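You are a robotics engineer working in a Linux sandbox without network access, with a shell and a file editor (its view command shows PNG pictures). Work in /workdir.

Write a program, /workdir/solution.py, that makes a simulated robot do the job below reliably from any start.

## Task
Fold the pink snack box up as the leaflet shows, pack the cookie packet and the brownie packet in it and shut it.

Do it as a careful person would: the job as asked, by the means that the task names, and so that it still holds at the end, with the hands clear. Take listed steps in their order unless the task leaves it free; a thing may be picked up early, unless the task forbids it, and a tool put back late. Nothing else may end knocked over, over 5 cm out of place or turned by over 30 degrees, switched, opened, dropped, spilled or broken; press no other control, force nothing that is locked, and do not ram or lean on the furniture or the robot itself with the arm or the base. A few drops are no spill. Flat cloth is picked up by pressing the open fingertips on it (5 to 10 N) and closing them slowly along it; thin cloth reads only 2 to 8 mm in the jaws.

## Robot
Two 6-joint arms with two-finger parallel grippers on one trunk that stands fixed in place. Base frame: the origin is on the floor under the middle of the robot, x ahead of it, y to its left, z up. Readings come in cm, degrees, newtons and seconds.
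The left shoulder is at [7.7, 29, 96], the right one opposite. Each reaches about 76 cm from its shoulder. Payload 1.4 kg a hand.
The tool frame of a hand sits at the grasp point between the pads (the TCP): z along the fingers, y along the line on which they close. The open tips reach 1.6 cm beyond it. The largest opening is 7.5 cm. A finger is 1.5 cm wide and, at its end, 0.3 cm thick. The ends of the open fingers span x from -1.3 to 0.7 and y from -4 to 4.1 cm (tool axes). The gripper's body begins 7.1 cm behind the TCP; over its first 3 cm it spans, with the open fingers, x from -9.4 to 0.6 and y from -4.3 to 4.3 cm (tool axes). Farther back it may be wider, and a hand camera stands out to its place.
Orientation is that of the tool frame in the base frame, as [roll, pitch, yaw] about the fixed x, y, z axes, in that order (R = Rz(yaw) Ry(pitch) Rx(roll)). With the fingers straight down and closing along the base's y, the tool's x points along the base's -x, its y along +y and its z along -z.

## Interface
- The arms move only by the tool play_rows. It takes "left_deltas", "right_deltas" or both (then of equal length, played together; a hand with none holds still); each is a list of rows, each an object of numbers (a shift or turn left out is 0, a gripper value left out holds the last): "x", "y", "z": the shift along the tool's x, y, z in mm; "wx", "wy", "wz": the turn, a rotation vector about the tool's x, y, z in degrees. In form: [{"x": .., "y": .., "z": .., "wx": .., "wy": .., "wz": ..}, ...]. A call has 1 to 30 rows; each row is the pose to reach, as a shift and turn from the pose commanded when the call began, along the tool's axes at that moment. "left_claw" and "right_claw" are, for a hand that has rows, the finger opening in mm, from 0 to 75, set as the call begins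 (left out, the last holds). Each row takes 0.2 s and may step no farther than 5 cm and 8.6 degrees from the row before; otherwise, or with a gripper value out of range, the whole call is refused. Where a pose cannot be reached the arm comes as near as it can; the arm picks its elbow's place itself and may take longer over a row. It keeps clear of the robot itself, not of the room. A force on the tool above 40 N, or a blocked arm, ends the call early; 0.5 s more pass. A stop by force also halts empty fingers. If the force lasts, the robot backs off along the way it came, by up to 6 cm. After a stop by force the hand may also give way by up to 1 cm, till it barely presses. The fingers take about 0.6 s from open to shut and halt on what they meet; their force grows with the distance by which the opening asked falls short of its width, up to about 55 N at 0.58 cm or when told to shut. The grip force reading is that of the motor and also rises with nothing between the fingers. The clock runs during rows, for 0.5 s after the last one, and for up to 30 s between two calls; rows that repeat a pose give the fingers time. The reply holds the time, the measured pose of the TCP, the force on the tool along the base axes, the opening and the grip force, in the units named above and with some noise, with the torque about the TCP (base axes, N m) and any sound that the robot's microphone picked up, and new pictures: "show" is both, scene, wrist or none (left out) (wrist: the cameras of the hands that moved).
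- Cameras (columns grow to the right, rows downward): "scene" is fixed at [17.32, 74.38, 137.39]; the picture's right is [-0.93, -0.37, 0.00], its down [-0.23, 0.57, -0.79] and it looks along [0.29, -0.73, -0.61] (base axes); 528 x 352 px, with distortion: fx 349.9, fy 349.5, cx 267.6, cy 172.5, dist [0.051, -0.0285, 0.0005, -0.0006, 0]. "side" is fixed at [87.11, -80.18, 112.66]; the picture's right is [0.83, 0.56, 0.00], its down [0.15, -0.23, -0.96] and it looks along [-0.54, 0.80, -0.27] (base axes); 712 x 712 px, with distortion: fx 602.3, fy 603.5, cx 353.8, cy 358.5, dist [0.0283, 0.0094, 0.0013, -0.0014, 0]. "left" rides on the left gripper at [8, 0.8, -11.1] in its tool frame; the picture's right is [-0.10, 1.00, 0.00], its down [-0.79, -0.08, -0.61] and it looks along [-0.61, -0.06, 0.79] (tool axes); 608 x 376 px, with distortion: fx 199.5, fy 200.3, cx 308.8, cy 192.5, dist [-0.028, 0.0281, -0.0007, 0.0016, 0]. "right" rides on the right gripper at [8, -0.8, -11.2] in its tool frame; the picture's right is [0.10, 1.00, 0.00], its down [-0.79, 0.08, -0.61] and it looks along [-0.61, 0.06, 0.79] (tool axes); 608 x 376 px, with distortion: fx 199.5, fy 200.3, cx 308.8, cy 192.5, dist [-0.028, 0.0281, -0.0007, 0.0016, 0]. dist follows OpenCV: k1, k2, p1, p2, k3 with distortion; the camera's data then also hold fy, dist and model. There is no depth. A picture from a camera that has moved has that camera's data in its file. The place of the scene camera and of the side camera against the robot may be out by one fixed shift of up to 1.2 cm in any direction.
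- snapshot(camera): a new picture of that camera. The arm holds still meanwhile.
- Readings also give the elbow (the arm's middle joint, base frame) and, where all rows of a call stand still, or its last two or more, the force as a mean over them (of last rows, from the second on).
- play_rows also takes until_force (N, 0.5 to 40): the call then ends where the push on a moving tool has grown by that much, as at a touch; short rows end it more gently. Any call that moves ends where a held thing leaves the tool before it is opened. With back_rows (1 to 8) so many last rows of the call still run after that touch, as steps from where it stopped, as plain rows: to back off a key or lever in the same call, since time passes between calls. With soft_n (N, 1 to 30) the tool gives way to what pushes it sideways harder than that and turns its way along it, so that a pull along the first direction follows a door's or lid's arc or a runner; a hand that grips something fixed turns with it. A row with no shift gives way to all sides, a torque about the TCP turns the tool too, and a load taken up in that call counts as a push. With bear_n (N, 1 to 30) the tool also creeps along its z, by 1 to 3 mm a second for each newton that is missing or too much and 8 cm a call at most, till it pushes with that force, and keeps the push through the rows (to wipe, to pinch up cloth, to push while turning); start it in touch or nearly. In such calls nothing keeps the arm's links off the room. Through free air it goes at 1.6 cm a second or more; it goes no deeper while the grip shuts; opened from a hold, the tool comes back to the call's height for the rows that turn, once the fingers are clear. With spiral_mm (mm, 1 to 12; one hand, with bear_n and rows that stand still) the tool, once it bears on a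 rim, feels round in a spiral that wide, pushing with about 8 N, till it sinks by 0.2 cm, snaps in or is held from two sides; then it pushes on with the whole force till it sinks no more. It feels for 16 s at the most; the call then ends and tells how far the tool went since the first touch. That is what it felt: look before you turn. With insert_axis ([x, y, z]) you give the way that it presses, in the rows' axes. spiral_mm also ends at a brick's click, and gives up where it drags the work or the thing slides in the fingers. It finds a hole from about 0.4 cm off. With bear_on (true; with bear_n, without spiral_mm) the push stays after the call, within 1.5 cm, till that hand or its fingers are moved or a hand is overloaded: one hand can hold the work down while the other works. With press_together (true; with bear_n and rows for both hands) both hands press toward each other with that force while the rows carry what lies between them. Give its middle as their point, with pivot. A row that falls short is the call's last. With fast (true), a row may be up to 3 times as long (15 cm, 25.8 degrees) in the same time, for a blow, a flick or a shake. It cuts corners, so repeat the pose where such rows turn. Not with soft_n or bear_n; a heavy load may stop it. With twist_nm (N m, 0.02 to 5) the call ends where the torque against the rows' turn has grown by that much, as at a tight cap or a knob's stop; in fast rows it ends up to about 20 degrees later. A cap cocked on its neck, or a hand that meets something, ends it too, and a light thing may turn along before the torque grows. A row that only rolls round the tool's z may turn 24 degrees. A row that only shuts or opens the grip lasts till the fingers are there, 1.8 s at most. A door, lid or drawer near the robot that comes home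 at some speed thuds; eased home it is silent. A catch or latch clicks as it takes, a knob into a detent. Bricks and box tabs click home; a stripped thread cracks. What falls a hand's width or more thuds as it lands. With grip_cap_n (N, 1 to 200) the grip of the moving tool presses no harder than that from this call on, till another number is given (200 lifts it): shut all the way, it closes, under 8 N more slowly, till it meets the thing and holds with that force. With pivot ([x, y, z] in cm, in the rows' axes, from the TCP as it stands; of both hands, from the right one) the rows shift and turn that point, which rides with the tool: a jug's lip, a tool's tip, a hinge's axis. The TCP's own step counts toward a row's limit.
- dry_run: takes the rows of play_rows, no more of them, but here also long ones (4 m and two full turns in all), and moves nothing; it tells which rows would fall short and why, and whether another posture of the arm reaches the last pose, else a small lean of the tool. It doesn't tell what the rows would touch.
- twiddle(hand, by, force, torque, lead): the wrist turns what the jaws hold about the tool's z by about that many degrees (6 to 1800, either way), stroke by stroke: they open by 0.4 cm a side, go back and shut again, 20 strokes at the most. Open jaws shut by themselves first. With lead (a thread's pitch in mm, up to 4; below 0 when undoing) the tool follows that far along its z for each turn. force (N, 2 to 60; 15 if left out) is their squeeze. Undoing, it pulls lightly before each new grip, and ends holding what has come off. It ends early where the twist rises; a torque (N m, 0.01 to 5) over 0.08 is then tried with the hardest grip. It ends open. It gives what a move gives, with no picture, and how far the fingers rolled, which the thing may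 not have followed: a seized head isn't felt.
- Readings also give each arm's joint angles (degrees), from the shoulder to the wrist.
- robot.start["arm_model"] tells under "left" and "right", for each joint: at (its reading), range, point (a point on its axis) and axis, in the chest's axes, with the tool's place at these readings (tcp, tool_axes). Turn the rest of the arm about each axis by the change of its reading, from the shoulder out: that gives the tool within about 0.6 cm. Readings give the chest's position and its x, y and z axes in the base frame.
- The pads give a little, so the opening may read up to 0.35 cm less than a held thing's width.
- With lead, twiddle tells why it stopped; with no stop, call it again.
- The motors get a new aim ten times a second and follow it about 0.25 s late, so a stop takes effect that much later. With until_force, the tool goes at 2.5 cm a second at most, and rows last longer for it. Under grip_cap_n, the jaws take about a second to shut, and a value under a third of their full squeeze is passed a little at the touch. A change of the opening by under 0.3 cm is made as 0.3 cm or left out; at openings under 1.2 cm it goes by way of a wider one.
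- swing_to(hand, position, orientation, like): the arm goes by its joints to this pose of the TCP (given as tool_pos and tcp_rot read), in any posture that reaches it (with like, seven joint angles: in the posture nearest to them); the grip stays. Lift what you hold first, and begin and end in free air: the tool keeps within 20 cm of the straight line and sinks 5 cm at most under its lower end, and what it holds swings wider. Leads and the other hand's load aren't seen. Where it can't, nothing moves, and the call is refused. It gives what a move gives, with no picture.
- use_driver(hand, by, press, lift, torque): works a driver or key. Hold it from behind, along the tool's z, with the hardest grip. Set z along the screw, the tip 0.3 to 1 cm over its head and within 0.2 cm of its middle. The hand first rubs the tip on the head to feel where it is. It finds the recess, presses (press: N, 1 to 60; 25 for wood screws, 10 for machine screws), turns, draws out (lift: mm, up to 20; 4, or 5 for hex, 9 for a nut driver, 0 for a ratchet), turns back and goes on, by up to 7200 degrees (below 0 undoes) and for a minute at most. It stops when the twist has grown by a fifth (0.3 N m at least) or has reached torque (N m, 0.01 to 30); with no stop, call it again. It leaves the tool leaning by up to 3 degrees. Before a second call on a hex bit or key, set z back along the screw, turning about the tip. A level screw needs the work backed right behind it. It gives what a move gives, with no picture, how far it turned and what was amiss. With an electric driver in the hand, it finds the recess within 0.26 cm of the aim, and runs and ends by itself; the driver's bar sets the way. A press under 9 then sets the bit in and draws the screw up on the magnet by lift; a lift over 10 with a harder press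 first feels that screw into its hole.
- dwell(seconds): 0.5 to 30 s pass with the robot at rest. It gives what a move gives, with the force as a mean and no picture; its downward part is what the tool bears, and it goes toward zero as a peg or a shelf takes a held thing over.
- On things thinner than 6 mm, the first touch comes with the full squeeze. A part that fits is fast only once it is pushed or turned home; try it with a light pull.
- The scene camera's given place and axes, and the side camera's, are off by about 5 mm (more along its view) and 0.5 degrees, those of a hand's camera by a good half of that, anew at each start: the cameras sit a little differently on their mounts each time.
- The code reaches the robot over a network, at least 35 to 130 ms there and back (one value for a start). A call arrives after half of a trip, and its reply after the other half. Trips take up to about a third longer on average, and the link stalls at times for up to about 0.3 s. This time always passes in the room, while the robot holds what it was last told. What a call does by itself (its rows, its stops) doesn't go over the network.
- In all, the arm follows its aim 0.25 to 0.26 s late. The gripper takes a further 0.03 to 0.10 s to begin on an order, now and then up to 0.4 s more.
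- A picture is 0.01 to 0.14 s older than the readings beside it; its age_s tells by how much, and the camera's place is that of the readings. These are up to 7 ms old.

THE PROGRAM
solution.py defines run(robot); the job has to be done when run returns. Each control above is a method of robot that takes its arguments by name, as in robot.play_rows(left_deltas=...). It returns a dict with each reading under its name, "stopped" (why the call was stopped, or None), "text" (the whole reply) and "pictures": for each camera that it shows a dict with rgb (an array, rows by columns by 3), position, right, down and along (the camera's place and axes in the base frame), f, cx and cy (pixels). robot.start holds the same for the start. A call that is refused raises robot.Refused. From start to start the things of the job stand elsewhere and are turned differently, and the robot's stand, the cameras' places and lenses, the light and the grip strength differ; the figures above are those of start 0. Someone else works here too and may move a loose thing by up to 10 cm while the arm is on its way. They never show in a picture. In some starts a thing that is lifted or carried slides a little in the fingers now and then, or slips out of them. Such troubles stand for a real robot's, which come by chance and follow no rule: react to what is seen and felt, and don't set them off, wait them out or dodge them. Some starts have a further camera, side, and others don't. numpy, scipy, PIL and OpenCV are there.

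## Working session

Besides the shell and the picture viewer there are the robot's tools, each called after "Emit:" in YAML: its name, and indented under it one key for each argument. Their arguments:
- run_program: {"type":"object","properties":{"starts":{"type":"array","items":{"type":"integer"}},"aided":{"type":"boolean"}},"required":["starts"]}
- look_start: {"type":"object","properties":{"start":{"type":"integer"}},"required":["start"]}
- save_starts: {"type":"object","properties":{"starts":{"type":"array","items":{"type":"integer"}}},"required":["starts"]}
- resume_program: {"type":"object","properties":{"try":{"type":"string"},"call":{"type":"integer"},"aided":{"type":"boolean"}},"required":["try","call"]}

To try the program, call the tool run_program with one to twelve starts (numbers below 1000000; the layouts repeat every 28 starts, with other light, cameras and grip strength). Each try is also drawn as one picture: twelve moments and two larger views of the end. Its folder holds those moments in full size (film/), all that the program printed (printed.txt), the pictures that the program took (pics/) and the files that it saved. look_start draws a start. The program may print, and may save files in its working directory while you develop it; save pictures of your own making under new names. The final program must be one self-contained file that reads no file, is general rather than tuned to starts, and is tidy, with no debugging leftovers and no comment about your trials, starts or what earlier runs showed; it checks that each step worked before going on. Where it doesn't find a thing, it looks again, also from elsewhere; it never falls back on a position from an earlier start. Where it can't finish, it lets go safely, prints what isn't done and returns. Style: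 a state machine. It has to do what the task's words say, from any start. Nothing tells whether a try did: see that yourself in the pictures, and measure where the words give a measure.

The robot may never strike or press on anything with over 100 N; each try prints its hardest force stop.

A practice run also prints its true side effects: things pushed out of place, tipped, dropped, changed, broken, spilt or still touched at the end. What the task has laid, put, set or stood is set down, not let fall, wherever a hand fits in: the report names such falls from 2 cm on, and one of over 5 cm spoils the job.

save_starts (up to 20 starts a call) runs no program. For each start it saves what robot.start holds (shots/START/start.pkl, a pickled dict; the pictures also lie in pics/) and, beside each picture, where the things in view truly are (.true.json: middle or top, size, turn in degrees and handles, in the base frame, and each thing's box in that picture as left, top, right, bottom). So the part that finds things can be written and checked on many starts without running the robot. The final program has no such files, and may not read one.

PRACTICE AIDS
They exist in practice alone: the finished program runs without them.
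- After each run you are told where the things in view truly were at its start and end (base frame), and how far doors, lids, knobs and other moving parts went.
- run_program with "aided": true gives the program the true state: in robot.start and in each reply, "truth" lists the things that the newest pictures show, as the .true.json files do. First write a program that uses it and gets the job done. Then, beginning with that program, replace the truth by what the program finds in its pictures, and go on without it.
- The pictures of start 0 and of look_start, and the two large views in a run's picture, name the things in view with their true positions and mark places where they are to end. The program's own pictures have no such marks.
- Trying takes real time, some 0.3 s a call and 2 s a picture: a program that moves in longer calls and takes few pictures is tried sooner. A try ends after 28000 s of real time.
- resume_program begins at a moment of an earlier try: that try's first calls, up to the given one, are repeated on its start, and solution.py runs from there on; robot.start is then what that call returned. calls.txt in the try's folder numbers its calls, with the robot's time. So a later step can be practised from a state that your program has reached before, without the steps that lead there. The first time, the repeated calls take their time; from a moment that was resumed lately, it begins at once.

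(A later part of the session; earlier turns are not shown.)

```bash
cd /workdir && ls && wc -l src/*.py && cat src/arm.py
```

```text
__pycache__
an1.py
an2.py
an3.py
an4.py
bench.py
cal.pkl
cal0.py
cal1.py
e1.py
e2.py
e3.py
e4.py
e5.py
e6.py
e7.py
e8.py
e9.py
ed.py
fake.py
fing.pkl
fing.py
fing2.py
fk
fkall.sh
geo.py
last.sh
ld.py
mapA.txt
mapB.txt
mapC.txt
mapD.txt
mapF.txt
maps.py
mk.sh
mont.py
ortho.npy
ov.py
pics
polys.py
relook.py
replay.py
runs
shots
solution.py
src
src_c10
src_c12
start0
t1.py
t10.py
t11.py
t12.py
t13.py
t14.py
t15.py
t16.py
t17.py
t18.py
t19.py
t2.py
t20.py
t21.py
t22.py
t23.py
t24.py
t25.py
t26.py
t27.py
t3.py
t7.py
t8.py
t9.py
top.py
v
vr.py
vt.py
   367 src/arm.py
   129 src/dev.py
    25 src/dev0.py
     8 src/devv.py
  1327 src/job.py
   140 src/kin.py
   183 src/model.py
    67 src/rig0.py
   470 src/see.py
  2716 total


# ---------------------------------------------------------------- moving
STIFFNESS = np.array([80.0, 80.0, 80.0, 10.0, 10.0, 10.0]) * math.pi / 180    # N m per degree
FRICTION = np.array([0.3, 0.95, 0.85, 0.8, 0.72, 0.75])                       # degrees of lag
SWEEP = np.array([1.0, 1.0, 0.8, 0.5, 0.4, 0.25])                             # how far each joint carries the hand
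TIP = np.array([0.0, 0.0, 1.6])
OTHER = {'left': 'right', 'right': 'left'}
NO_BALLS = np.zeros((0, 4))
SHELF_X, SHELF_Z = 16.7, 86.2
ROOM = np.r_[np.clip(0.16 * (1.2 - hand_balls(0.0)[:, 2]), 0, 1.8), [2.0] * 15]


def shelf_gaps(balls):
    """The gaps between an arm's balls and the beam that the arms stand on."""
    P = balls[:, :3]
    gaps = np.hypot(np.maximum(P[:, 0] - SHELF_X, 0), np.maximum(np.abs(P[:, 2] - SHELF_Z) - 5.3, 0)) - balls[:, 3]
    gaps[-5:] = np.inf
    return gaps


def berth(balls):
    """The robot keeps its other arm this much farther from a hand's camera than from the rest."""
    return 1.3 * (balls[:, 3] == CAMERA_RADIUS)


class Setback(Exception):
    """A step that has not worked."""


def need(condition, otherwise):
    if not condition:
        raise Setback(otherwise)


class Step:
    """A pose to pass through, with the force that the fingertips are to exert there."""

    def __init__(self, T, force=(0, 0, 0), at=TIP):
        self.T, self.force, self.at = T, np.array(force, float), np.array(at, float)

    def moved(self, shift):
        return Step(pose(None, shift) @ self.T, self.force, self.at)

    def back(self, distance):
        return Step(self.T @ pose(None, (0, 0, -distance)), at=self.at)

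    def pushing(self, force):
        return Step(self.T, force, self.at)

    def toward(self, other, s):
        at = other.at
        A, B = self.T @ pose(None, at), other.T @ pose(None, at)
        return Step(blend(A, B, s) @ pose(None, -at), self.force + s * (other.force - self.force), at)


def as_step(step):
    return step if isinstance(step, Step) else Step(step)


class Arm:
    """Turns true poses and forces into commands for a soft arm with joint friction."""

    def __init__(self, side, world, start):
        self.side, self.world, self.supposed = side, world, None
        self.command = read_pose(start, side)
        self.joints = solve_arm(side, self.command)[0]
        self.opening = start[side + '_gripper_width']
        self.way, self.learnt = np.zeros(6), np.zeros((2, 6))
        self.nudge, self.nudged_at = np.zeros(6), self.joints
        self.wanted = self.joints
        self.goal = Step(self.pose())
        self.load = NO_BALLS
        self.in_step = False

    def ordered(self, step):
        """The joint angles that would be ordered for this step, and the reach that it leaves to spare."""
        q, spare, _ = solve_arm(self.side, step.T)
        q = q - self.world.x[World.OFFSET[self.side]]
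        return q + self.give(q, step) if step.force.any() else q, spare

    def strain(self, step):
        """0 for a step well within the arm's limits, over 3 for one beyond them."""
        q, spare = self.ordered(as_step(step))
        room = min((q - LIMITS[:, 0]).min(), (LIMITS[:, 1] - q).min(), (q[2] - 28) * 0.7, spare * 12)
        return (max(11 - room, 0) / 5) ** 2

    def faded(self, joints):
        """The part of the last picture's correction that still holds at these joint angles."""
        return self.nudge * math.exp(-np.sum(((joints - self.nudged_at) / 40.0) ** 2))

    def local(self, joints):
        M = shifted(self.world.lens[self.side], self.world.x[World.MOUNT[self.side]])
        return shifted(M, self.faded(joints)) @ inv(M)

    def pose(self):
        if self.supposed is not None:
            return self.supposed
        return forward(self.side, self.joints + self.world.x[World.OFFSET[self.side]])[0] @ self.local(self.joints)

    def balls(self):
        return np.vstack([arm_balls(self.side, self.pose(), self.opening), carried(self.pose(), self.load)])

    def joints_for(self, T):
        offset = self.world.x[World.OFFSET[self.side]]
        q = solve_arm(self.side, T)[0] - offset
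        return solve_arm(self.side, T @ inv(self.local(q)))[0] - offset

    def give(self, q, step):
        T, J = forward(self.side, q)
        return J.T @ np.r_[step.force, np.cross(T[:3, :3] @ step.at / 100, step.force)] / STIFFNESS

    def lag(self, q):
        """How far each joint stays behind its command, by the way that it last went."""
        T = forward(self.side, q)[0]
        load = np.linalg.norm((apply(T, (-TOOL_OFF, 0, -LINK6)) - BASE[self.side])[:2]) - 30
        band = FRICTION + (0, 0.037 * load, 0, 0, 0, 0)
        up, down = band + self.learnt[0], self.learnt[1] - band
        return (up + down) / 2 + self.way * (up - down) / 2 - (0, 0.1 + 0.012 * load, 0, 0, 0, 0)

    def plan(self, steps):
        commands = []
        for step in steps:
            q = self.joints_for(step.T)
            self.way = np.clip(self.way + 10 * (q - self.wanted), -1, 1)
            self.wanted, self.goal = q, step
            aimed = np.clip(q + self.lag(q) + self.give(q, step), LIMITS[:, 0] + 0.5, LIMITS[:, 1] - 0.5)
            commands.append(forward(self.side, aimed)[0])
        return commands

    def rows(self, commands):
        back, rows = inv(self.command), []
        for T in commands:
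            D = back @ T
            rows.append(dict(zip(('x', 'y', 'z', 'wx', 'wy', 'wz'), map(float, np.r_[D[:3, 3] * 10, turn_of(D[:3, :3])]))))
        self.command = commands[-1]
        return rows

    def learn(self):
        """In free air, what is left between the wanted and the reached joint angles is friction."""
        error = self.wanted - self.joints
        self.learnt = np.clip(self.learnt + 0.8 * error * np.array([self.way > 0.8, self.way < -0.8]), -0.8, 0.8)

    def anchor(self):
        """Take the place that the hand has got to as the place that it was sent to."""
        self.goal = Step(self.pose(), self.goal.force, self.goal.at)
        self.wanted = self.joints_for(self.goal.T)

    def force(self):
        """The force that the fingertips exert, from how far the joints stand off their command."""
        T, J = forward(self.side, self.joints)
        off = solve_arm(self.side, self.command)[0] - self.joints - self.lag(self.joints)
        lever = T[:3, :3] @ self.goal.at / 100
        A = (J[:3] + np.cross(J[3:].T, lever).T).T / STIFFNESS[:, None]
        return np.linalg.lstsq(A, off, rcond=None)[0]


class Rig:
    """The robot's two arms and cameras, and what has been seen with them."""

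    def __init__(self, robot):
        self.robot, self.reply = robot, robot.start
        self.world = World(robot.start)
        self.arms = {s: Arm(s, self.world, robot.start) for s in BASE}
        self.things, self.table, self.clicks = NO_BALLS, None, 0

    def take(self, reply):
        self.reply = reply
        self.clicks += reply['text'].count('click')
        for side, arm in self.arms.items():
            arm.joints = solve_arm(side, read_pose(reply, side))[0]
            arm.opening = reply[side + '_gripper_width']
        return reply

    def swing(self, side, T):
        arm = self.arms[side]
        q = arm.joints_for(T)
        C = forward(side, q)[0]
        angles = Rotation.from_matrix(C[:3, :3]).as_euler('xyz', degrees=True)
        self.take(self.robot.swing_to(hand=side, position=C[:3, 3].tolist(), orientation=angles.tolist()))
        arm.command, arm.goal, arm.wanted, arm.in_step = C, Step(T), arm.joints, True
        arm.way = np.clip((q - arm.joints) / FRICTION, -1, 1)

    def move(self, paths, speed=12.0, turn=30.0, claws=None, rest=1, **options):
        """Lead the hands through these steps together; speed in cm and turn in degrees a second."""
        claws = claws or {}
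        paths = {s: [as_step(p) for p in (path if isinstance(path, list) else [path])]
                 for s, path in paths.items()}
        for side in claws:
            paths.setdefault(side, [self.arms[side].goal])
        count = max(len(p) for p in paths.values())
        paths = {s: [self.arms[s].goal] + p + [p[-1]] * (count - len(p)) for s, p in paths.items()}
        shares = [max(max(np.linalg.norm(apply(p[i].T, TIP) - apply(p[i + 1].T, TIP)) / speed,
                          np.linalg.norm(turn_of(p[i].T[:3, :3].T @ p[i + 1].T[:3, :3])) / turn,
                          np.linalg.norm(p[i].force - p[i + 1].force) / 15, 1e-3) for p in paths.values()) / 0.2
                  for i in range(count)]
        ends = np.r_[0, np.cumsum(shares)]
        marks = np.interp(np.linspace(0, ends[-1], math.ceil(ends[-1]) + 1)[1:], ends, np.arange(count + 1))
        parts = [(min(int(m), count - 1), m - min(int(m), count - 1)) for m in marks] + [(count - 1, 1.0)] * rest
        commands = {s: self.arms[s].plan([p[i].toward(p[i + 1], k) for i, k in parts]) for s, p in paths.items()}
        return self.play(commands, claws, **options)

    def play(self, commands, claws, **options):
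        dense = {s: [] for s in commands}
        for i in range(len(next(iter(commands.values())))):
            last = {s: dense[s][-1] if i else self.arms[s].command for s in commands}
            n = max(math.ceil(max(np.linalg.norm(last[s][:3, 3] - c[i][:3, 3]) / 4.8,
                                  np.linalg.norm(turn_of(last[s][:3, :3].T @ c[i][:3, :3])) / 8.3, 0.1))
                    for s, c in commands.items())
            for s, c in commands.items():
                dense[s] += [blend(last[s], c[i], (k + 1) / n) for k in range(n)]
        for k in range(0, len(next(iter(dense.values()))), 30):
            call = {s + '_deltas': self.arms[s].rows(c[k:k + 30]) for s, c in dense.items()}
            call.update({s + '_claw': float(np.clip(w * 10, 0, 75)) for s, w in claws.items()})
            reply = self.take(self.robot.play_rows(**call, **options))
            if reply['stopped'] or 'out of reach' in reply['text']:
                for side in BASE if reply['stopped'] else commands:
                    arm = self.arms[side]
                    arm.command = forward(side, arm.joints + (0 if reply['stopped'] else arm.lag(arm.joints)))[0]
                    arm.wanted, arm.goal, arm.in_step = arm.joints, Step(arm.pose(), at=arm.goal.at), False
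                return False
        return True

    def insist(self, paths, speed=12.0, rest=1, **options):
        """Move, and go on where the move stops only because card has slid between the fingers."""
        goals = {side: arm.goal for side, arm in self.arms.items()}
        goals.update({side: path[-1] if isinstance(path, list) else path for side, path in paths.items()})
        done = self.move(paths, speed, rest=rest, **options)
        for _ in range(3):
            if not done and 'held thing' in (self.reply['stopped'] or ''):
                done = self.move(goals, speed, rest=rest)
        return done

    def miss(self, side):
        arm = self.arms[side]
        return apply(arm.goal.T, arm.goal.at) - apply(arm.pose(), arm.goal.at)

    def settle(self, side, within=0.12, tries=3):
        """In free air: correct the command until the fingertips are where they should be."""
        arm = self.arms[side]
        for _ in range(tries):
            arm.learn()
            if np.linalg.norm(self.miss(side)) < within:
                break
            error = arm.joints_for(arm.goal.T) - arm.joints
            arm.way = np.where(np.abs(error) > 0.12, np.sign(error), 0.7 * arm.way)
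            self.play({side: arm.plan([arm.goal] * 2)}, {})

    def touch(self, side, step, way=-UP):
        """Go to this step and on along the way until the fingertips stop. Gives how far past it they got."""
        arm, reached = self.arms[side], []
        for depth in np.arange(0.45, 2.5, 0.45):
            self.move({side: step.moved(way * depth)}, speed=2.5)
            reached.append((apply(arm.pose(), step.at) - apply(step.T, step.at)) @ way)
            if len(reached) > 1 and reached[-1] - reached[-2] < 0.2:
                break
        arm.goal = step.moved(way * reached[-1])
        arm.wanted = arm.joints_for(arm.goal.T)
        return reached[-1]

    def room(self, balls, frames, other):
        """For each ball, the gap to the card, the table, the things on it and the other arm."""
        other = np.vstack([other + np.outer(berth(other), (0, 0, 0, 1)), self.things])
        near = cdist(balls[:, :3], other[:, :3]) - other[:, 3] - 1.0
        near[:, :len(other) - len(self.things)] -= berth(balls)[:, None]
        fixed = np.minimum(balls[:, 2] - self.world.x[World.TABLE], near.min(1)) - balls[:, 3]
        if self.table:
            fixed = np.minimum(fixed, self.table.gaps(balls, self.world.x[World.TABLE]))
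        return np.minimum(fixed, panel_gaps(frames, balls).min(0))

    def gaps(self, side, step, opening, frames, other):
        """For each ball of the arm at this step, the gap to the nearest thing."""
        step = as_step(step)
        balls = arm_balls(side, step.T, opening)
        shelf = shelf_gaps(balls)
        if shelf.min() < 4 + np.linalg.norm(step.force) / 2:
            shelf = shelf_gaps(arm_balls(side, forward(side, self.arms[side].ordered(step)[0])[0], opening))
        return np.minimum.reduce([shelf, 2 * shelf - 1.6, self.room(balls, frames, other)])

    def trouble(self, side, step, opening, frames, other):
        """How near this step comes to a collision or to the arm's limits; 0 where there is room."""
        lack = np.maximum(ROOM - self.gaps(side, step, opening, frames, other), 0)
        return float((lack ** 2).max() + 0.05 * (lack ** 2).sum()) + self.arms[side].strain(step)

    def route(self, side, T, opening):
        """Joint angles on a short way to this pose that keeps clear of everything."""
        arm, frames = self.arms[side], self.world.frames()
        other = self.arms[OTHER[side]].balls()
        a, b = solve_arm(side, arm.goal.T)[0], solve_arm(side, T)[0]

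        def gaps(q):
            T = forward(side, q)[0]
            own = self.gaps(side, T, opening, frames, other)
            return np.r_[own, self.room(carried(T, arm.load), frames, other)] if len(arm.load) else own
        ends = gaps(a), gaps(b)

        def lack(q):
            need = np.minimum(ends[0] + 0.06 * np.abs(q - a).max(), ends[1] + 0.06 * np.abs(q - b).max())
            return (np.minimum(need, 2.2) - 0.2 - gaps(q)).max()

        def dense(path):
            return [p + (q - p) * s for p, q in zip(path, path[1:])
                    for s in np.linspace(0, 1, int(np.abs((q - p) * SWEEP).max() / 2.5) + 2)[1:]]

        random, paths = np.random.default_rng(0), [[a, b]]
        for k in range(500):
            size = random.uniform(0.2, 1.5)
            shift = size * (random.normal(0, 1, 6) * (9, 6, 8, 14, 14, 10) - (0, 12, 0, 0, 0, 0))
            shares = [random.random()] if k % 2 else [0.3 * random.random(), 1 - 0.3 * random.random()]
            vias = [a + s * (b - a) + shift + size * random.normal(0, 4, 6) for s in shares]
            paths.append([a, *np.clip(vias, LIMITS[:, 0] + 3, LIMITS[:, 1] - 3), b])
        paths.sort(key=lambda path: np.linalg.norm(np.diff(path, axis=0) * SWEEP, axis=1).sum())
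        best, least = paths[0], np.inf
        for path in paths:
            points, worst = path[1:-1] + list(random.permutation(dense(path))), 0.0
            for q in points:
                worst = max(worst, lack(q))
                if worst >= least:
                    break
            else:
                best, least = path, worst
                if least <= 0:
                    break
        if least > 0: print('route', side, 'lack', round(least, 2))  #D
        return dense(best)

    def travel(self, side, goal, opening=None):
        """Bring the hand to this step through free air."""
        goal = as_step(goal)
        arm = self.arms[side]
        for _ in range(2):
            if not arm.in_step:
                self.swing(side, arm.goal.T)
            route = self.route(side, goal.T, max(opening or 0, arm.opening))
            path = [Step(forward(side, q)[0], at=goal.at) for q in route[:-1]] + [goal]
            if self.move({side: path}, speed=18, turn=40, claws=None if opening is None else {side: opening}):
                return
        need(np.linalg.norm(apply(arm.pose(), TIP) - apply(goal.T, TIP)) < 2.5, f'the {side} arm is stopped on its way')

    def balls(self):
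        return np.vstack([arm.balls() for arm in self.arms.values()])

    def view(self, camera, reply=None):
        view = View(camera, (reply or self.robot.snapshot(camera=camera))['pictures'][camera])
        if camera in BASE:
            arm = self.arms[camera]
            view.joints = arm.joints = solve_arm(camera, view.given @ inv(self.world.lens[camera]))[0]
            view.nudge = arm.faded(arm.joints)
        view.balls = self.balls()
        return view

    def adopt(self, fit, views):
        self.world.accept(fit, views)
        for view in views:
            if view.name in BASE:
                self.arms[view.name].nudge, self.arms[view.name].nudged_at = view.nudge, view.joints

    def look(self, *cameras, otherwise=()):
        """Take pictures and fit the estimate to them, starting from it and from each of these other states."""
        views, world = [self.view(c) for c in cameras], self.world
        for view in views:
            if view.name in BASE:
                world.fit_tips(view, self.arms[view.name].opening)
        fit = world.recognise(views, otherwise)
        if fit['share'] > 0.5:
            self.adopt(fit, views)
        return fit, views
```

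```bash
cd /workdir && cat src/see.py
```

```text
# ---------------------------------------------------------------- seeing
class View:
    """One picture with its lens, and the images that edges are sought in."""

    def __init__(self, name, picture):
        self.name, self.rgb = name, np.ascontiguousarray(picture['rgb'][..., :3])
        self.f = np.array([picture['f'], picture.get('fy', picture['f'])])
        self.c = np.array([picture['cx'], picture['cy']])
        self.dist = np.array(picture.get('dist', np.zeros(5)), float)
        axes = np.column_stack([picture['right'], picture['down'], picture['along']])
        self.given = pose(Rotation.from_matrix(axes).as_matrix(), picture['position'])
        self.size = np.array(self.rgb.shape[1::-1])
        im = cv2.GaussianBlur(self.rgb.astype(np.float32), (0, 0), 0.7)
        self.red = im[..., 0] - im[..., 1]
        self.light = np.log(im[..., 0] + im[..., 1] + im[..., 2] + 15)
        self.colours = colour_masks(im, name in BASE)
        self.pink = self.colours['box']
        self.nudge = np.zeros(6)
        self.joints = None
        self.balls = np.zeros((0, 4))

    def project(self, T, X):
        P = (X - T[:3, 3]) @ T[:3, :3]
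        z = np.maximum(P[..., 2], 0.2)
        x, y = P[..., 0] / z, P[..., 1] / z
        k1, k2, p1, p2, k3 = self.dist
        r = np.minimum(x * x + y * y, 4.0)
        s = 1 + r * (k1 + r * (k2 + r * k3))
        u = np.stack([x * s + 2 * p1 * x * y + p2 * (r + 2 * x * x), y * s + p1 * (r + 2 * y * y) + 2 * p2 * x * y], -1)
        return np.where(P[..., 2:] > 0.2, u * self.f + self.c, -1e4)

    def slopes(self, T, X):
        """How the pixels move with the points: n x 2 x 3."""
        u = self.project(T, X)
        return np.stack([(self.project(T, X + 0.01 * e) - u) * 100 for e in np.eye(3)], -1)

    def rays(self, T, pixels):
        K = np.array([[self.f[0], 0, self.c[0]], [0, self.f[1], self.c[1]], [0, 0, 1]])
        x = cv2.undistortPoints(np.asarray(pixels, float).reshape(-1, 1, 2), K, self.dist).reshape(-1, 2)
        return np.c_[x, np.ones(len(x))] @ T[:3, :3].T

    def within(self, u, margin=3):
        return ((u > margin) & (u < self.size - 1 - margin)).all(-1)

    def fingertip(self, near):
        """The pixel of a dark fingertip that stands out clearly against the card near this one, or None."""
        corner = np.round(near).astype(int) - (14, 14)
        patch = self.rgb[corner[1]:corner[1] + 30, corner[0]:corner[0] + 29, 0].astype(np.float32)
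        dark, bright = np.percentile(patch, (3, 80))
        mask = cv2.resize(patch, None, fx=4, fy=4, interpolation=cv2.INTER_CUBIC) < (dark + bright) / 2
        labels = cv2.connectedComponents(mask.astype(np.uint8))[1]
        label = np.bincount(labels[-12, 36:80], minlength=2)[1:].argmax() + 1
        ys, xs = np.nonzero(labels == label)
        if bright < 2 * dark or len(ys) < 300 or not 12 < ys.min() < 90:
            return None
        top, wedge = ys < ys.min() + 8, ys < ys.min() + 20
        tip = corner + (np.array([xs[top].mean(), ys.min()]) + 0.5) / 4 - 0.5
        around = sample(self.pink, (tip + np.array([(-5, 0), (-3, -3), (0, -4), (3, -3), (5, 0)]))[None])
        return tip if np.ptp(xs[top]) < 28 and np.ptp(xs[wedge]) < 44 and around.min() > 0.5 else None


def hidden(balls, eye, X):
    """Which points lie behind these balls."""
    d, c = X - eye, balls[:, :3] - eye
    length = np.linalg.norm(d, axis=1, keepdims=True)
    along = (d / length) @ c.T
    across = (c * c).sum(1) - along ** 2
    reach = balls[:, 3] * 1.15 + 0.25
    return ((along > 3.0) & (along < length + 0.5 * reach) & (across < reach ** 2)).any(1)


def sample(image, u):
    u = np.clip(u, -5, 5000).astype(np.float32)
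    return cv2.remap(image, u[..., 0], u[..., 1], cv2.INTER_LINEAR, borderMode=cv2.BORDER_REPLICATE)


def colour_masks(im, near):
    """Where the card and the two wrappers show; from afar their print and their surroundings blur into them."""
    r, g, b = im[..., 0] + 1, im[..., 1] + 1, im[..., 2] + 1
    dim, red = (40, 0.43) if near else (70, 0.58)
    masks = {'box': (r > dim) & (g < 0.88 * r) & (g > 0.42 * r) & (b > 0.85 * g) & (b < 1.03 * r),
             'cookie': (r > 1.4 * dim) & (g > 0.66 * r) & (g < 1.1 * r) & (b < 0.62 * g),
             'brownie': (r > dim) & (g < red * r) & (b < 0.92 * red * r) & (b > 0.68 * g - 4) & (b < 1.1 * g + 4)}
    return {name: mask.astype(np.float32) for name, mask in masks.items()}


def match(evidence, outlines, cell, turns):
    """The share of a shape that the evidence fills at its best place, that place and the shape's turn there."""
    half, best = math.ceil(np.linalg.norm(np.vstack(outlines), axis=1).max() / cell) + 5, (-1.0, None, None)
    for turn in turns:
        shape = np.zeros((2 * half + 1,) * 2, np.uint8)
        for outline in outlines:
            cv2.fillPoly(shape, [np.round((outline @ rot(UP, -turn)[:2, :2] / cell + half) * 8).astype(np.int32)], 1, shift=3)
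        around = cv2.dilate(shape, np.ones((9, 9), np.uint8)) - shape
        score = sum(cv2.filter2D(image, -1, kernel.astype(np.float32) / shape.sum(), borderType=cv2.BORDER_CONSTANT)
                    for image, kernel in ((evidence, shape), (-np.maximum(evidence, 0), around)))
        _, share, _, place = cv2.minMaxLoc(cv2.GaussianBlur(score, (0, 0), 1.2))
        if share > best[0]:
            best = share, (np.array(place) - len(evidence) // 2) * cell, turn
    return best


def shifted(T, x):
    return T @ pose(from_turn(x[:3]), x[3:6])


# Points on the panels' rims as a view shows them. gap: the table lies behind; band: width of the cut edge in pixels.
Rim = collections.namedtuple('Rim', 'point panel pixel normal gap band weight')


class World:
    """What is known of the box and of the cameras' and joints' errors, as one Gaussian estimate."""
    OFFSET = {'left': slice(0, 6), 'right': slice(6, 12)}
    MOUNT = {'left': slice(12, 18), 'right': slice(18, 24), 'scene': slice(24, 30), 'side': slice(30, 36)}
    TABLE, PLACE, TIP, FOLD = 36, slice(37, 40), slice(40, 43), slice(43, 43 + len(HINGES))
    SIZE = 43 + len(HINGES)
    NUDGE = np.array([0.3, 0.3, 0.3, 0.15, 0.15, 0.15])

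    def __init__(self, start):
        self.x = np.zeros(self.SIZE)
        self.x[self.TABLE] = 76.0
        spread = ([1.5, 1.5, 2, 3, 3, 3] * 2 + [0.4, 0.4, 0.4, 0.25, 0.25, 0.25] * 2 + [0.5, 0.5, 0.5, 0.8, 0.8, 1.0] * 2
                  + [0.5, 50, 50, 90, 0.01, 0.01, 0.01] + [0.01] * len(HINGES))
        self.P = np.diag(np.square(spread))
        self.lens = {s: inv(read_pose(start, s)) @ View(s, start['pictures'][s]).given for s in BASE}

    def box(self, x=None):
        x = self.x if x is None else x
        (px, py, yaw), (a, b, lift) = x[self.PLACE], x[self.TIP]
        return pose(rot(UP, yaw) @ from_turn([a, b, 0]), [px, py, x[self.TABLE] + lift])

    def frames(self, x=None):
        x = self.x if x is None else x
        return panel_frames(self.box(x), x[self.FOLD])

    def index(self, name):
        return self.FOLD.start + HINGES.index(name)

    def angle(self, name):
        return float(self.x[self.index(name)])

    def doubt(self, name):
        return math.sqrt(self.P[self.index(name), self.index(name)])

    def forget(self, i, value, spread):
        self.x[i] = value
        self.P[i, :] = self.P[:, i] = 0
        self.P[i, i] = spread ** 2

    def expect(self, spread=10.0, **angles):
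        for name, value in angles.items():
            self.forget(self.index(name), value, spread)

    def suppose(self, x, toward=None):
        """Take this state of the box, which may also lie some way toward another."""
        self.x[self.PLACE.start:] = x[self.PLACE.start:]
        if toward is not None:
            self.P = self.P + np.outer(toward - x, toward - x)

    def level(self):
        """The box stands flat on the table."""
        for i in range(self.TIP.start, self.TIP.stop):
            self.forget(i, 0, 0.01)

    def loosen(self, shift=0.5, turn=2.0, tip=0.0):
        i = np.arange(self.PLACE.start, self.TIP.stop)
        self.P[i, i] += np.square([shift, shift, turn, tip, tip, tip / 6])

    def camera(self, view, x=None, nudge=None):
        x = self.x if x is None else x
        T = view.given
        if view.name in BASE:
            T = forward(view.name, view.joints + x[self.OFFSET[view.name]])[0] @ self.lens[view.name]
        return shifted(shifted(T, x[self.MOUNT[view.name]]), view.nudge if nudge is None else nudge)

    def rim(self, view, T, frames, angles):
        """The rim points that this view should show."""
        eye, F = T[:3, 3], frames[RIM_PANEL]
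        X = np.einsum('nij,nj->ni', F[:, :3, :3], RIM_POINT) + F[:, :3, 3]
        N, Z = np.einsum('nij,nj->ni', F[:, :3, :3], RIM_NORMAL), F[:, :3, 2]
        along, depth = np.cross(Z, N), np.linalg.norm(X - eye, axis=1, keepdims=True)
        sight = (X - eye) / depth
        facing = (Z * sight).sum(1)
        out = np.cross(along, sight) * np.sign(facing)[:, None]
        spread = np.linalg.norm(out, axis=1, keepdims=True)
        out /= np.maximum(spread, 1e-6)
        crease = RIM_JOINED >= 0
        behind = (np.einsum('nij,nj->ni', frames[RIM_JOINED][:, :3, :3], RIM_NORMAL) * out).sum(1) < 0
        outline = np.where(crease, behind & (np.abs(angles[RIM_JOINED - 1]) > 25), True)
        to_face = np.where(crease[:, None], out, -Z * np.sign(facing)[:, None]) * CARD / 2
        pixel = depth / view.f[0] * np.maximum(sight @ T[:3, 2], 0.3)[:, None] ** 1.5
        band = np.maximum(-2 * (to_face * out).sum(1), 0) / pixel[:, 0]
        keep = view.within(view.project(T, X)) & (spread[:, 0] > 0.3) & outline & ((np.abs(facing) > 0.08) | (band > 1.2))
        i = np.nonzero(keep)[0]
        i = i[~hidden(view.balls, eye, X[i])]
        face, step = X[i] + to_face[i], out[i] * pixel[i]
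        near = 1 - 0.45 / np.maximum(np.abs(facing[i]), 0.3) / depth[i, 0]
        free = first_hit(frames, eye, face - 0.5 * step)[1] > near
        backed = first_hit(frames, eye, face - 2.5 * step)[0] >= 0
        beyond, far = first_hit(frames, eye, face + (2.5 + band[i, None]) * step)
        gap = (beyond < 0) | (RIM_SLOT[i] & (beyond == 0))
        free &= backed & (gap | ((far - 1) * depth[i, 0] > 0.7))
        i, gap = i[free], gap[free]
        band = np.where(gap | (band[i] < 1.2), 0, band[i])
        X = X[i] + to_face[i] * (band == 0)[:, None]
        u = view.project(T, X)
        t = view.project(T, X + 0.05 * along[i]) - u
        length = np.linalg.norm(t, axis=1)
        n = np.c_[t[:, 1], -t[:, 0]] / length[:, None]
        n *= np.sign(((view.project(T, X + 0.05 * out[i]) - u) * n).sum(1))[:, None]
        sure = gap | (band > 0)
        return Rim(X, RIM_PANEL[i], u, n, gap, band, np.minimum(1.0, length * 9 / 5) * np.where(sure, 1.0, 0.4))

    @staticmethod
    def seek(view, rim, reach):
        """Along each normal, the offset of the likeliest edge within its reach, and whether there is one."""
        most = int(np.ceil(reach.max())) + 3
        s = np.arange(-most, most + 0.1, 0.5)
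        n = rim.normal[:, None]
        Q = rim.pixel[:, None] + n * s[None, :, None]
        t, aside = n[..., ::-1] * (-1.3, 1.3), n * (rim.band[:, None, None] / 2 + 1.2)
        smooth = lambda im, Q: (sample(im, Q) + sample(im, Q + t) + sample(im, Q - t)) / 3
        red, light = smooth(view.red, Q), smooth(view.light, Q)
        pink = sample(view.pink, Q) * view.within(Q, 1)
        s, middle = s[5:-5], Q[:, 5:-5]
        level = np.maximum(red[:, :-10], 25)
        cut = (red[:, 3:-7] - red[:, 7:-3]) / level * (red[:, 10:] < 0.6 * level) * view.within(Q[:, 10:], 1)
        shade = np.abs(light[:, 3:-7] - light[:, 7:-3]) * pink[:, 10:]
        strength = np.where(rim.gap[:, None], cut / 0.22, shade / 0.035) * pink[:, :-10]
        sides = np.minimum(smooth(view.red, middle - aside), smooth(view.red, middle + aside))
        strength = np.where(rim.band[:, None] > 0, (sides - red[:, 5:-5]) / np.maximum(sides, 20) / 0.18, strength)
        score = np.minimum(strength, 2.0 + 0.1 * strength) * np.exp(-0.7 * (s / reach[:, None]) ** 2)
        peak = np.zeros_like(strength, bool)
        peak[:, 1:-1] = (strength[:, 1:-1] >= strength[:, :-2]) & (strength[:, 1:-1] > strength[:, 2:])
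        score *= peak & (np.abs(s) <= reach[:, None]) & (strength > 1)
        k = np.clip(score.argmax(1), 1, len(s) - 2)
        i = np.arange(len(k))
        a, b, c = strength[i, k - 1], strength[i, k], strength[i, k + 1]
        return s[k] + 0.5 * np.clip(0.5 * (a - c) / np.minimum(a - 2 * b + c, -1e-6), -0.5, 0.5), score[i, k] > 0

    def jacobian(self, view, x, nudge, X, panel, frames):
        """How points on the panels move, as the camera sees it, with the estimate and the view's own nudge."""
        J = np.zeros((len(X), 3, self.SIZE + 6))
        T, B = self.camera(view, x, nudge), frames[0]
        own = list(range(self.SIZE)[self.MOUNT[view.name]]) + list(range(self.SIZE, self.SIZE + 6))
        if view.name in BASE:
            own += list(range(self.SIZE)[self.OFFSET[view.name]])
        for j in own:
            y = np.r_[x, nudge]
            y[j] += 0.01
            J[:, :, j] = (apply(T @ inv(self.camera(view, y[:-6], y[-6:])), X) - X) * 100
        for j in range(self.TABLE, self.FOLD.start):
            y = x.copy()
            y[j] += 0.01
            J[:, :, j] = (apply(self.box(y) @ inv(B), X) - X) * 100
        for k in range(1, len(NAMES)):
            moved = CARRIES[k, panel]
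            axis, pivot = frames[k][:3, :3] @ AXIS[k], apply(frames[k], PIVOT[k])
            J[moved, :, self.FOLD.start + k - 1] = np.cross(axis, X[moved] - pivot) * math.pi / 180
        return J

    def fit(self, views, rounds=9, guess=None):
        """Bring the estimate to the edges in these views. Gives it, its covariance and how well it agrees."""
        m = self.SIZE
        mean = np.r_[self.x, np.zeros(6 * len(views))]
        P = np.zeros((len(mean),) * 2)
        P[:m, :m] = self.P
        P[m:, m:] = np.diag(np.concatenate([(self.NUDGE * (1 if v.name in BASE else 0.05)) ** 2 for v in views]))
        prior, y, C = np.linalg.inv(P), mean.copy(), P
        if guess is not None:
            y[:m] = guess
        for turn in range(rounds):
            H, g = prior.copy(), prior @ (mean - y)
            frames = self.frames(y[:m])
            seen, agreed = np.zeros(len(NAMES)), np.zeros(len(NAMES))
            for k, view in enumerate(views):
                cols = np.r_[:m, m + 6 * k:m + 6 * k + 6]
                T = self.camera(view, y[:m], y[cols[-6:]])
                rim = self.rim(view, T, frames, y[self.FOLD])
                if len(rim.point) < 3:
                    continue
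                J = self.jacobian(view, y[:m], y[cols[-6:]], rim.point, rim.panel, frames)
                J = np.einsum('ni,nij,njk->nk', rim.normal, view.slopes(T, rim.point), J)
                spread = np.sqrt(np.maximum(((J @ P[np.ix_(cols, cols)]) * J).sum(1), 0))
                reach = np.clip(2.5 * np.minimum(spread, 14) * 0.62 ** turn, 2.5, 35)
                d, found = self.seek(view, rim, reach)
                w = found * rim.weight / np.maximum(1.0, reach / 3) ** 2 / (1 + (d / np.maximum(0.9, reach / 2.5)) ** 2)
                H[np.ix_(cols, cols)] += J.T @ (J * w[:, None])
                g[cols] += J.T @ (w * d)
                np.add.at(seen, rim.panel, rim.weight)
                np.add.at(agreed, rim.panel, rim.weight * found * (np.abs(d) < 1.6))
            C = np.linalg.inv(H)
            y = y + C @ g
        return {'x': y[:m], 'P': (C[:m, :m] + C[:m, :m].T) / 2, 'nudges': y[m:].reshape(-1, 6), 'seen': seen,
                'agreed': agreed, 'share': agreed.sum() / max(seen.sum(), 1.0)}

    def agreement(self, views, nudges, x):
        """How many more of the rim points show where this estimate has them than don't."""
        frames, score = self.frames(x), 0.0
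        for view, nudge in zip(views, nudges):
            rim = self.rim(view, self.camera(view, x, nudge), frames, x[self.FOLD])
            if len(rim.point):
                d, found = self.seek(view, rim, np.full(len(rim.point), 4.0))
                score += (rim.weight * (1.5 * found * np.exp(-(d / 3) ** 2) - 0.5)).sum()
        return score

    def search(self, views):
        """A fit, for which each fold that is in doubt is also tried at angles far from the expected one."""
        fit = self.fit(views)
        for name in [n for n in HINGES if self.doubt(n) > 3.5]:
            i, x, scores = self.index(name), fit['x'].copy(), {}
            for x[i] in np.arange(max(self.x[i] - 6 * self.doubt(name), min(self.x[i] - 20, -4)), self.x[i] + 6 * self.doubt(name), 3.0):
                scores[x[i]] = self.agreement(views, fit['nudges'], x)
            best = max(scores, key=scores.get)
            if abs(best - fit['x'][i]) > 3 and scores[best] > self.agreement(views, fit['nudges'], fit['x']) + 2:
                self.forget(i, best, 3.5)
                fit = self.fit(views)
        fit['score'] = self.agreement(views, fit['nudges'], fit['x'])
        return fit

    def recognise(self, views, otherwise):
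        """The best fit that starts from the estimate or one of these other states; if it is poor, from farther off."""
        x, P = self.x, self.P

        def attempt(state, loose=False, lost=False):
            self.x, self.P = x.copy(), P.copy()
            self.suppose(state)
            if lost:
                self.x = self.hunt(views)
            if loose:
                self.loosen(1.5, 5)
                self.expect(8.0, **{n: self.angle(n) for n in HINGES if self.doubt(n) > 0.3})
            return self.search(views)
        score = operator.itemgetter('score')
        fit = max((attempt(state) for state in (x, *otherwise)), key=score)
        for enough, states, lost in ((0.7, [fit['x']], False), (0.62, (x, *otherwise), True)):
            if fit['share'] < enough:
                again = max((attempt(state, True, lost) for state in states), key=score)
                fit = again if again['score'] > fit['score'] + 8 else fit
        self.x, self.P = x, P
        return fit

    def accept(self, fit, views):
        self.x, self.P = fit['x'], fit['P']
        for view, nudge in zip(views, fit['nudges']):
            view.nudge = nudge

    def locate(self, views, name, plane, reach, cell, turns):
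        """The pose on this plane at which the flat blank or a packet shows best, and the share of it that shows."""
        xs = cell * np.arange(-round(reach / cell), round(reach / cell) + 1)
        X = apply(plane, np.stack(np.broadcast_arrays(xs, xs[:, None], 0.0), -1))
        votes, voters, points = np.zeros(X.shape[:2], np.float32), 0, X.reshape(-1, 3)
        for view in views:
            T = self.camera(view)
            u = view.project(T, X)
            shown = (sample(view.colours[name], u) > 0.5) & view.within(u, 1)
            shown = cv2.morphologyEx(shown.astype(np.uint8), cv2.MORPH_CLOSE, np.ones((round(0.6 / cell) * 2 + 1,) * 2)) > 0
            covered = hidden(view.balls, T[:3, 3], points)
            if name != 'box':
                covered |= first_hit(self.frames(), T[:3, 3], points)[1] < 0.99
            seen = view.within(u, 1) & ~covered.reshape(shown.shape)
            votes += np.where(shown, 1, -0.5 * seen)
            voters = voters + (shown | seen)
        share, place, turn = match((votes / np.maximum(voters, 1)).astype(np.float32),
                                   OUTLINE if name == 'box' else [SNACK_OUTLINE], cell, turns)
        return plane @ pose(rot(UP, turn), (*place, 0)), share

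    def hunt(self, views, reach=12, turn=44):
        """The estimate with the box shifted and turned so that it covers the most pink in these views."""
        F = (inv(pose(rot(UP, self.x[self.PLACE][2]), (*self.x[self.PLACE][:2], 0))) @ self.frames())[FACE_PANEL]
        X = np.einsum('nij,nj->ni', F[:, :3, :3], FACE_POINT) + F[:, :3, 3]
        evidence, x = [], self.x.copy()
        for view in views:
            T = self.camera(view)
            pixels = np.stack(np.meshgrid(*(np.arange(4, n, 8) for n in view.size)), -1)
            covered = hidden(view.balls, T[:3, 3], T[:3, 3] + 70 * view.rays(T, pixels)).reshape(pixels.shape[:2])
            covered = cv2.resize(covered.astype(np.float32), tuple(view.size.tolist()))
            evidence.append((view, T, cv2.GaussianBlur(view.pink - (1 - view.pink) * (1 - covered), (0, 0), 2)))
        for shift, twist in ((reach, turn), (reach / 5, turn / 4)):
            places = x[self.PLACE] + grid(*[np.linspace(-shift, shift, 13)] * 2, np.linspace(-twist, twist, 9))
            P = (X @ (1, 1j, 0)) * np.exp(1j * np.radians(places[:, 2:])) + (places[:, :2] @ (1, 1j))[:, None]
            P, score = np.stack(np.broadcast_arrays(P.real, P.imag, X[:, 2]), -1), 0
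            for view, T, image in evidence:
                u = view.project(T, P)
                score = score + (sample(image, u) * view.within(u, 1)).mean(1)
            x[self.PLACE] = places[(score - 0.02 * np.abs((places - x[self.PLACE]) / (reach, reach, turn)).sum(1)).argmax()]
        return x

    def fit_tips(self, view, opening):
        """Correct a hand camera's mount by where its own fingertips show against the card."""
        side, count = view.name, 0
        cols = np.arange(self.SIZE)[self.MOUNT[side]]
        for sign in ((-1, 1) if opening > 1 else (0,)):
            X = np.array([[0.72, sign * (opening / 2 + 0.14), 1.6]])
            at = lambda m: view.project(shifted(self.lens[side], m), X)[0]
            u = at(self.x[cols])
            found = view.fingertip(u)
            if found is None:
                continue
            J = np.zeros((2, self.SIZE))
            J[:, cols] = np.array([(at(self.x[cols] + 0.01 * e) - u) * 100 for e in np.eye(6)]).T
            weight = np.linalg.inv(J @ self.P @ J.T + np.eye(2) * 0.5 ** 2)
            if (found - u) @ weight @ (found - u) > 12:
                continue
            K = self.P @ J.T @ weight
            self.x = self.x + K @ (found - u)
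            self.P = self.P - K @ J @ self.P
            count += 1
        return count


class Table:
    """A map of the table top: its front edge, and how far each square centimetre is from what stands on it."""
    CELLS = np.stack(np.meshgrid(np.arange(10.0, 100), np.arange(-70.0, 70), indexing='ij'), -1)
    TALL = 24.0

    def __init__(self, world, views, board):
        X = np.insert(self.CELLS, 2, world.x[World.TABLE], -1)
        x, y = X[..., 0], X[..., 1]
        card = panel_gaps(world.frames(), np.insert(X.reshape(-1, 3), 3, 0, 1)).min(0).reshape(x.shape)
        around = (card > 2.5) & (card < 6) & (x > world.box()[0, 3] - 4)
        votes = np.array([self.cloth(view, world.camera(view), X, around) for view in views]) * (card > 1.5)
        cloth = votes.sum(0) / np.maximum(np.abs(votes).sum(0), 1)
        steps = np.convolve(cloth[:, np.abs(y[0] - 15) < 35].sum(1), np.r_[np.ones(5), -np.ones(5)], 'same')
        self.edge = x[steps[:35].argmax(), 0]
        tidy = lambda mask, how: cv2.morphologyEx(mask.astype(np.uint8), how, np.ones((5, 5))) > 0
        bare = tidy(tidy((votes > 0).any(0) & (cloth > -0.45) | (card < 1.5), cv2.MORPH_CLOSE), cv2.MORPH_OPEN)
        labels = cv2.connectedComponents(bare.astype(np.uint8))[1]
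        bare = labels == labels.flat[card.argmin()]
        tall = tidy(~bare & (y > np.percentile(y[bare], 2)), cv2.MORPH_OPEN) & (x > self.edge + 25)
        beside = np.abs(apply(inv(board), X)[..., :2]) - BOARD_HALF
        self.to_board = (np.linalg.norm(np.maximum(beside, 0), axis=-1) + np.minimum(beside.max(-1), 0)).astype(np.float32)
        self.to_tall = self.distances(tall & (self.to_board > 5))
        self.bare, self.steps, self.votes = bare, steps, votes  #D

    @staticmethod
    def cloth(view, T, X, around):
        """1 where this view shows the colour and the pattern of the table cloth, -1 where something else."""
        size, u = X.shape[1::-1], view.project(T, cv2.resize(X, None, fx=3, fy=3))
        coarse = lambda image: cv2.blur(cv2.resize(image, size, interpolation=cv2.INTER_AREA), (3, 3))
        rgb = sample(view.rgb, u).astype(np.float32)
        light = np.log(rgb.sum(-1) + 24)
        pattern = np.abs(cv2.GaussianBlur(light, (0, 0), 0.7) - cv2.GaussianBlur(light, (0, 0), 2.2))
        u = u[1::3, 1::3]
        seen = view.within(u) & ~hidden(view.balls, T[:3, 3], X.reshape(-1, 3)).reshape(around.shape)
        sharp = np.minimum(*(np.linalg.norm(np.gradient(u, axis=i), axis=-1) for i in (0, 1))) > 2
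        around = around & seen
        if around.sum() < 100:
            return 0 * seen
        colour = np.log(coarse(rgb) + 8)
        colour -= np.median(colour[around], axis=0)
        light = colour.mean(-1)
        hue = np.linalg.norm(colour - light[..., None], axis=-1)
        alike = (hue < np.clip(3.5 * np.median(hue[around]), 0.09, 0.17)) & (np.abs(light + 0.05) < 0.45)
        patterned = coarse((pattern > 0.4 * np.median(coarse(pattern)[around])).astype(np.float32)) > 0.4
        return seen * np.where(alike & patterned, 1, -1 * sharp)

    @staticmethod
    def distances(mask):
        outside, within = (cv2.distanceTransform(m.astype(np.uint8), cv2.DIST_L2, 0) for m in (~mask, mask))
        return np.minimum(np.where(mask, 0.5 - within, outside - 0.5), 99).astype(np.float32)

    def at(self, distances, P):
        return sample(distances, np.reshape(P[..., 1::-1] - self.CELLS[0, 0, ::-1], (-1, P.shape[-2], 2))).reshape(P.shape[:-1])

    def gaps(self, balls, top):
        """The gaps between these balls and the tall things, for a table top at this height."""
        return np.hypot(np.maximum(self.at(self.to_tall, balls), 0), np.maximum(balls[:, 2] - top - self.TALL, 0)) - balls[:, 3]
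```

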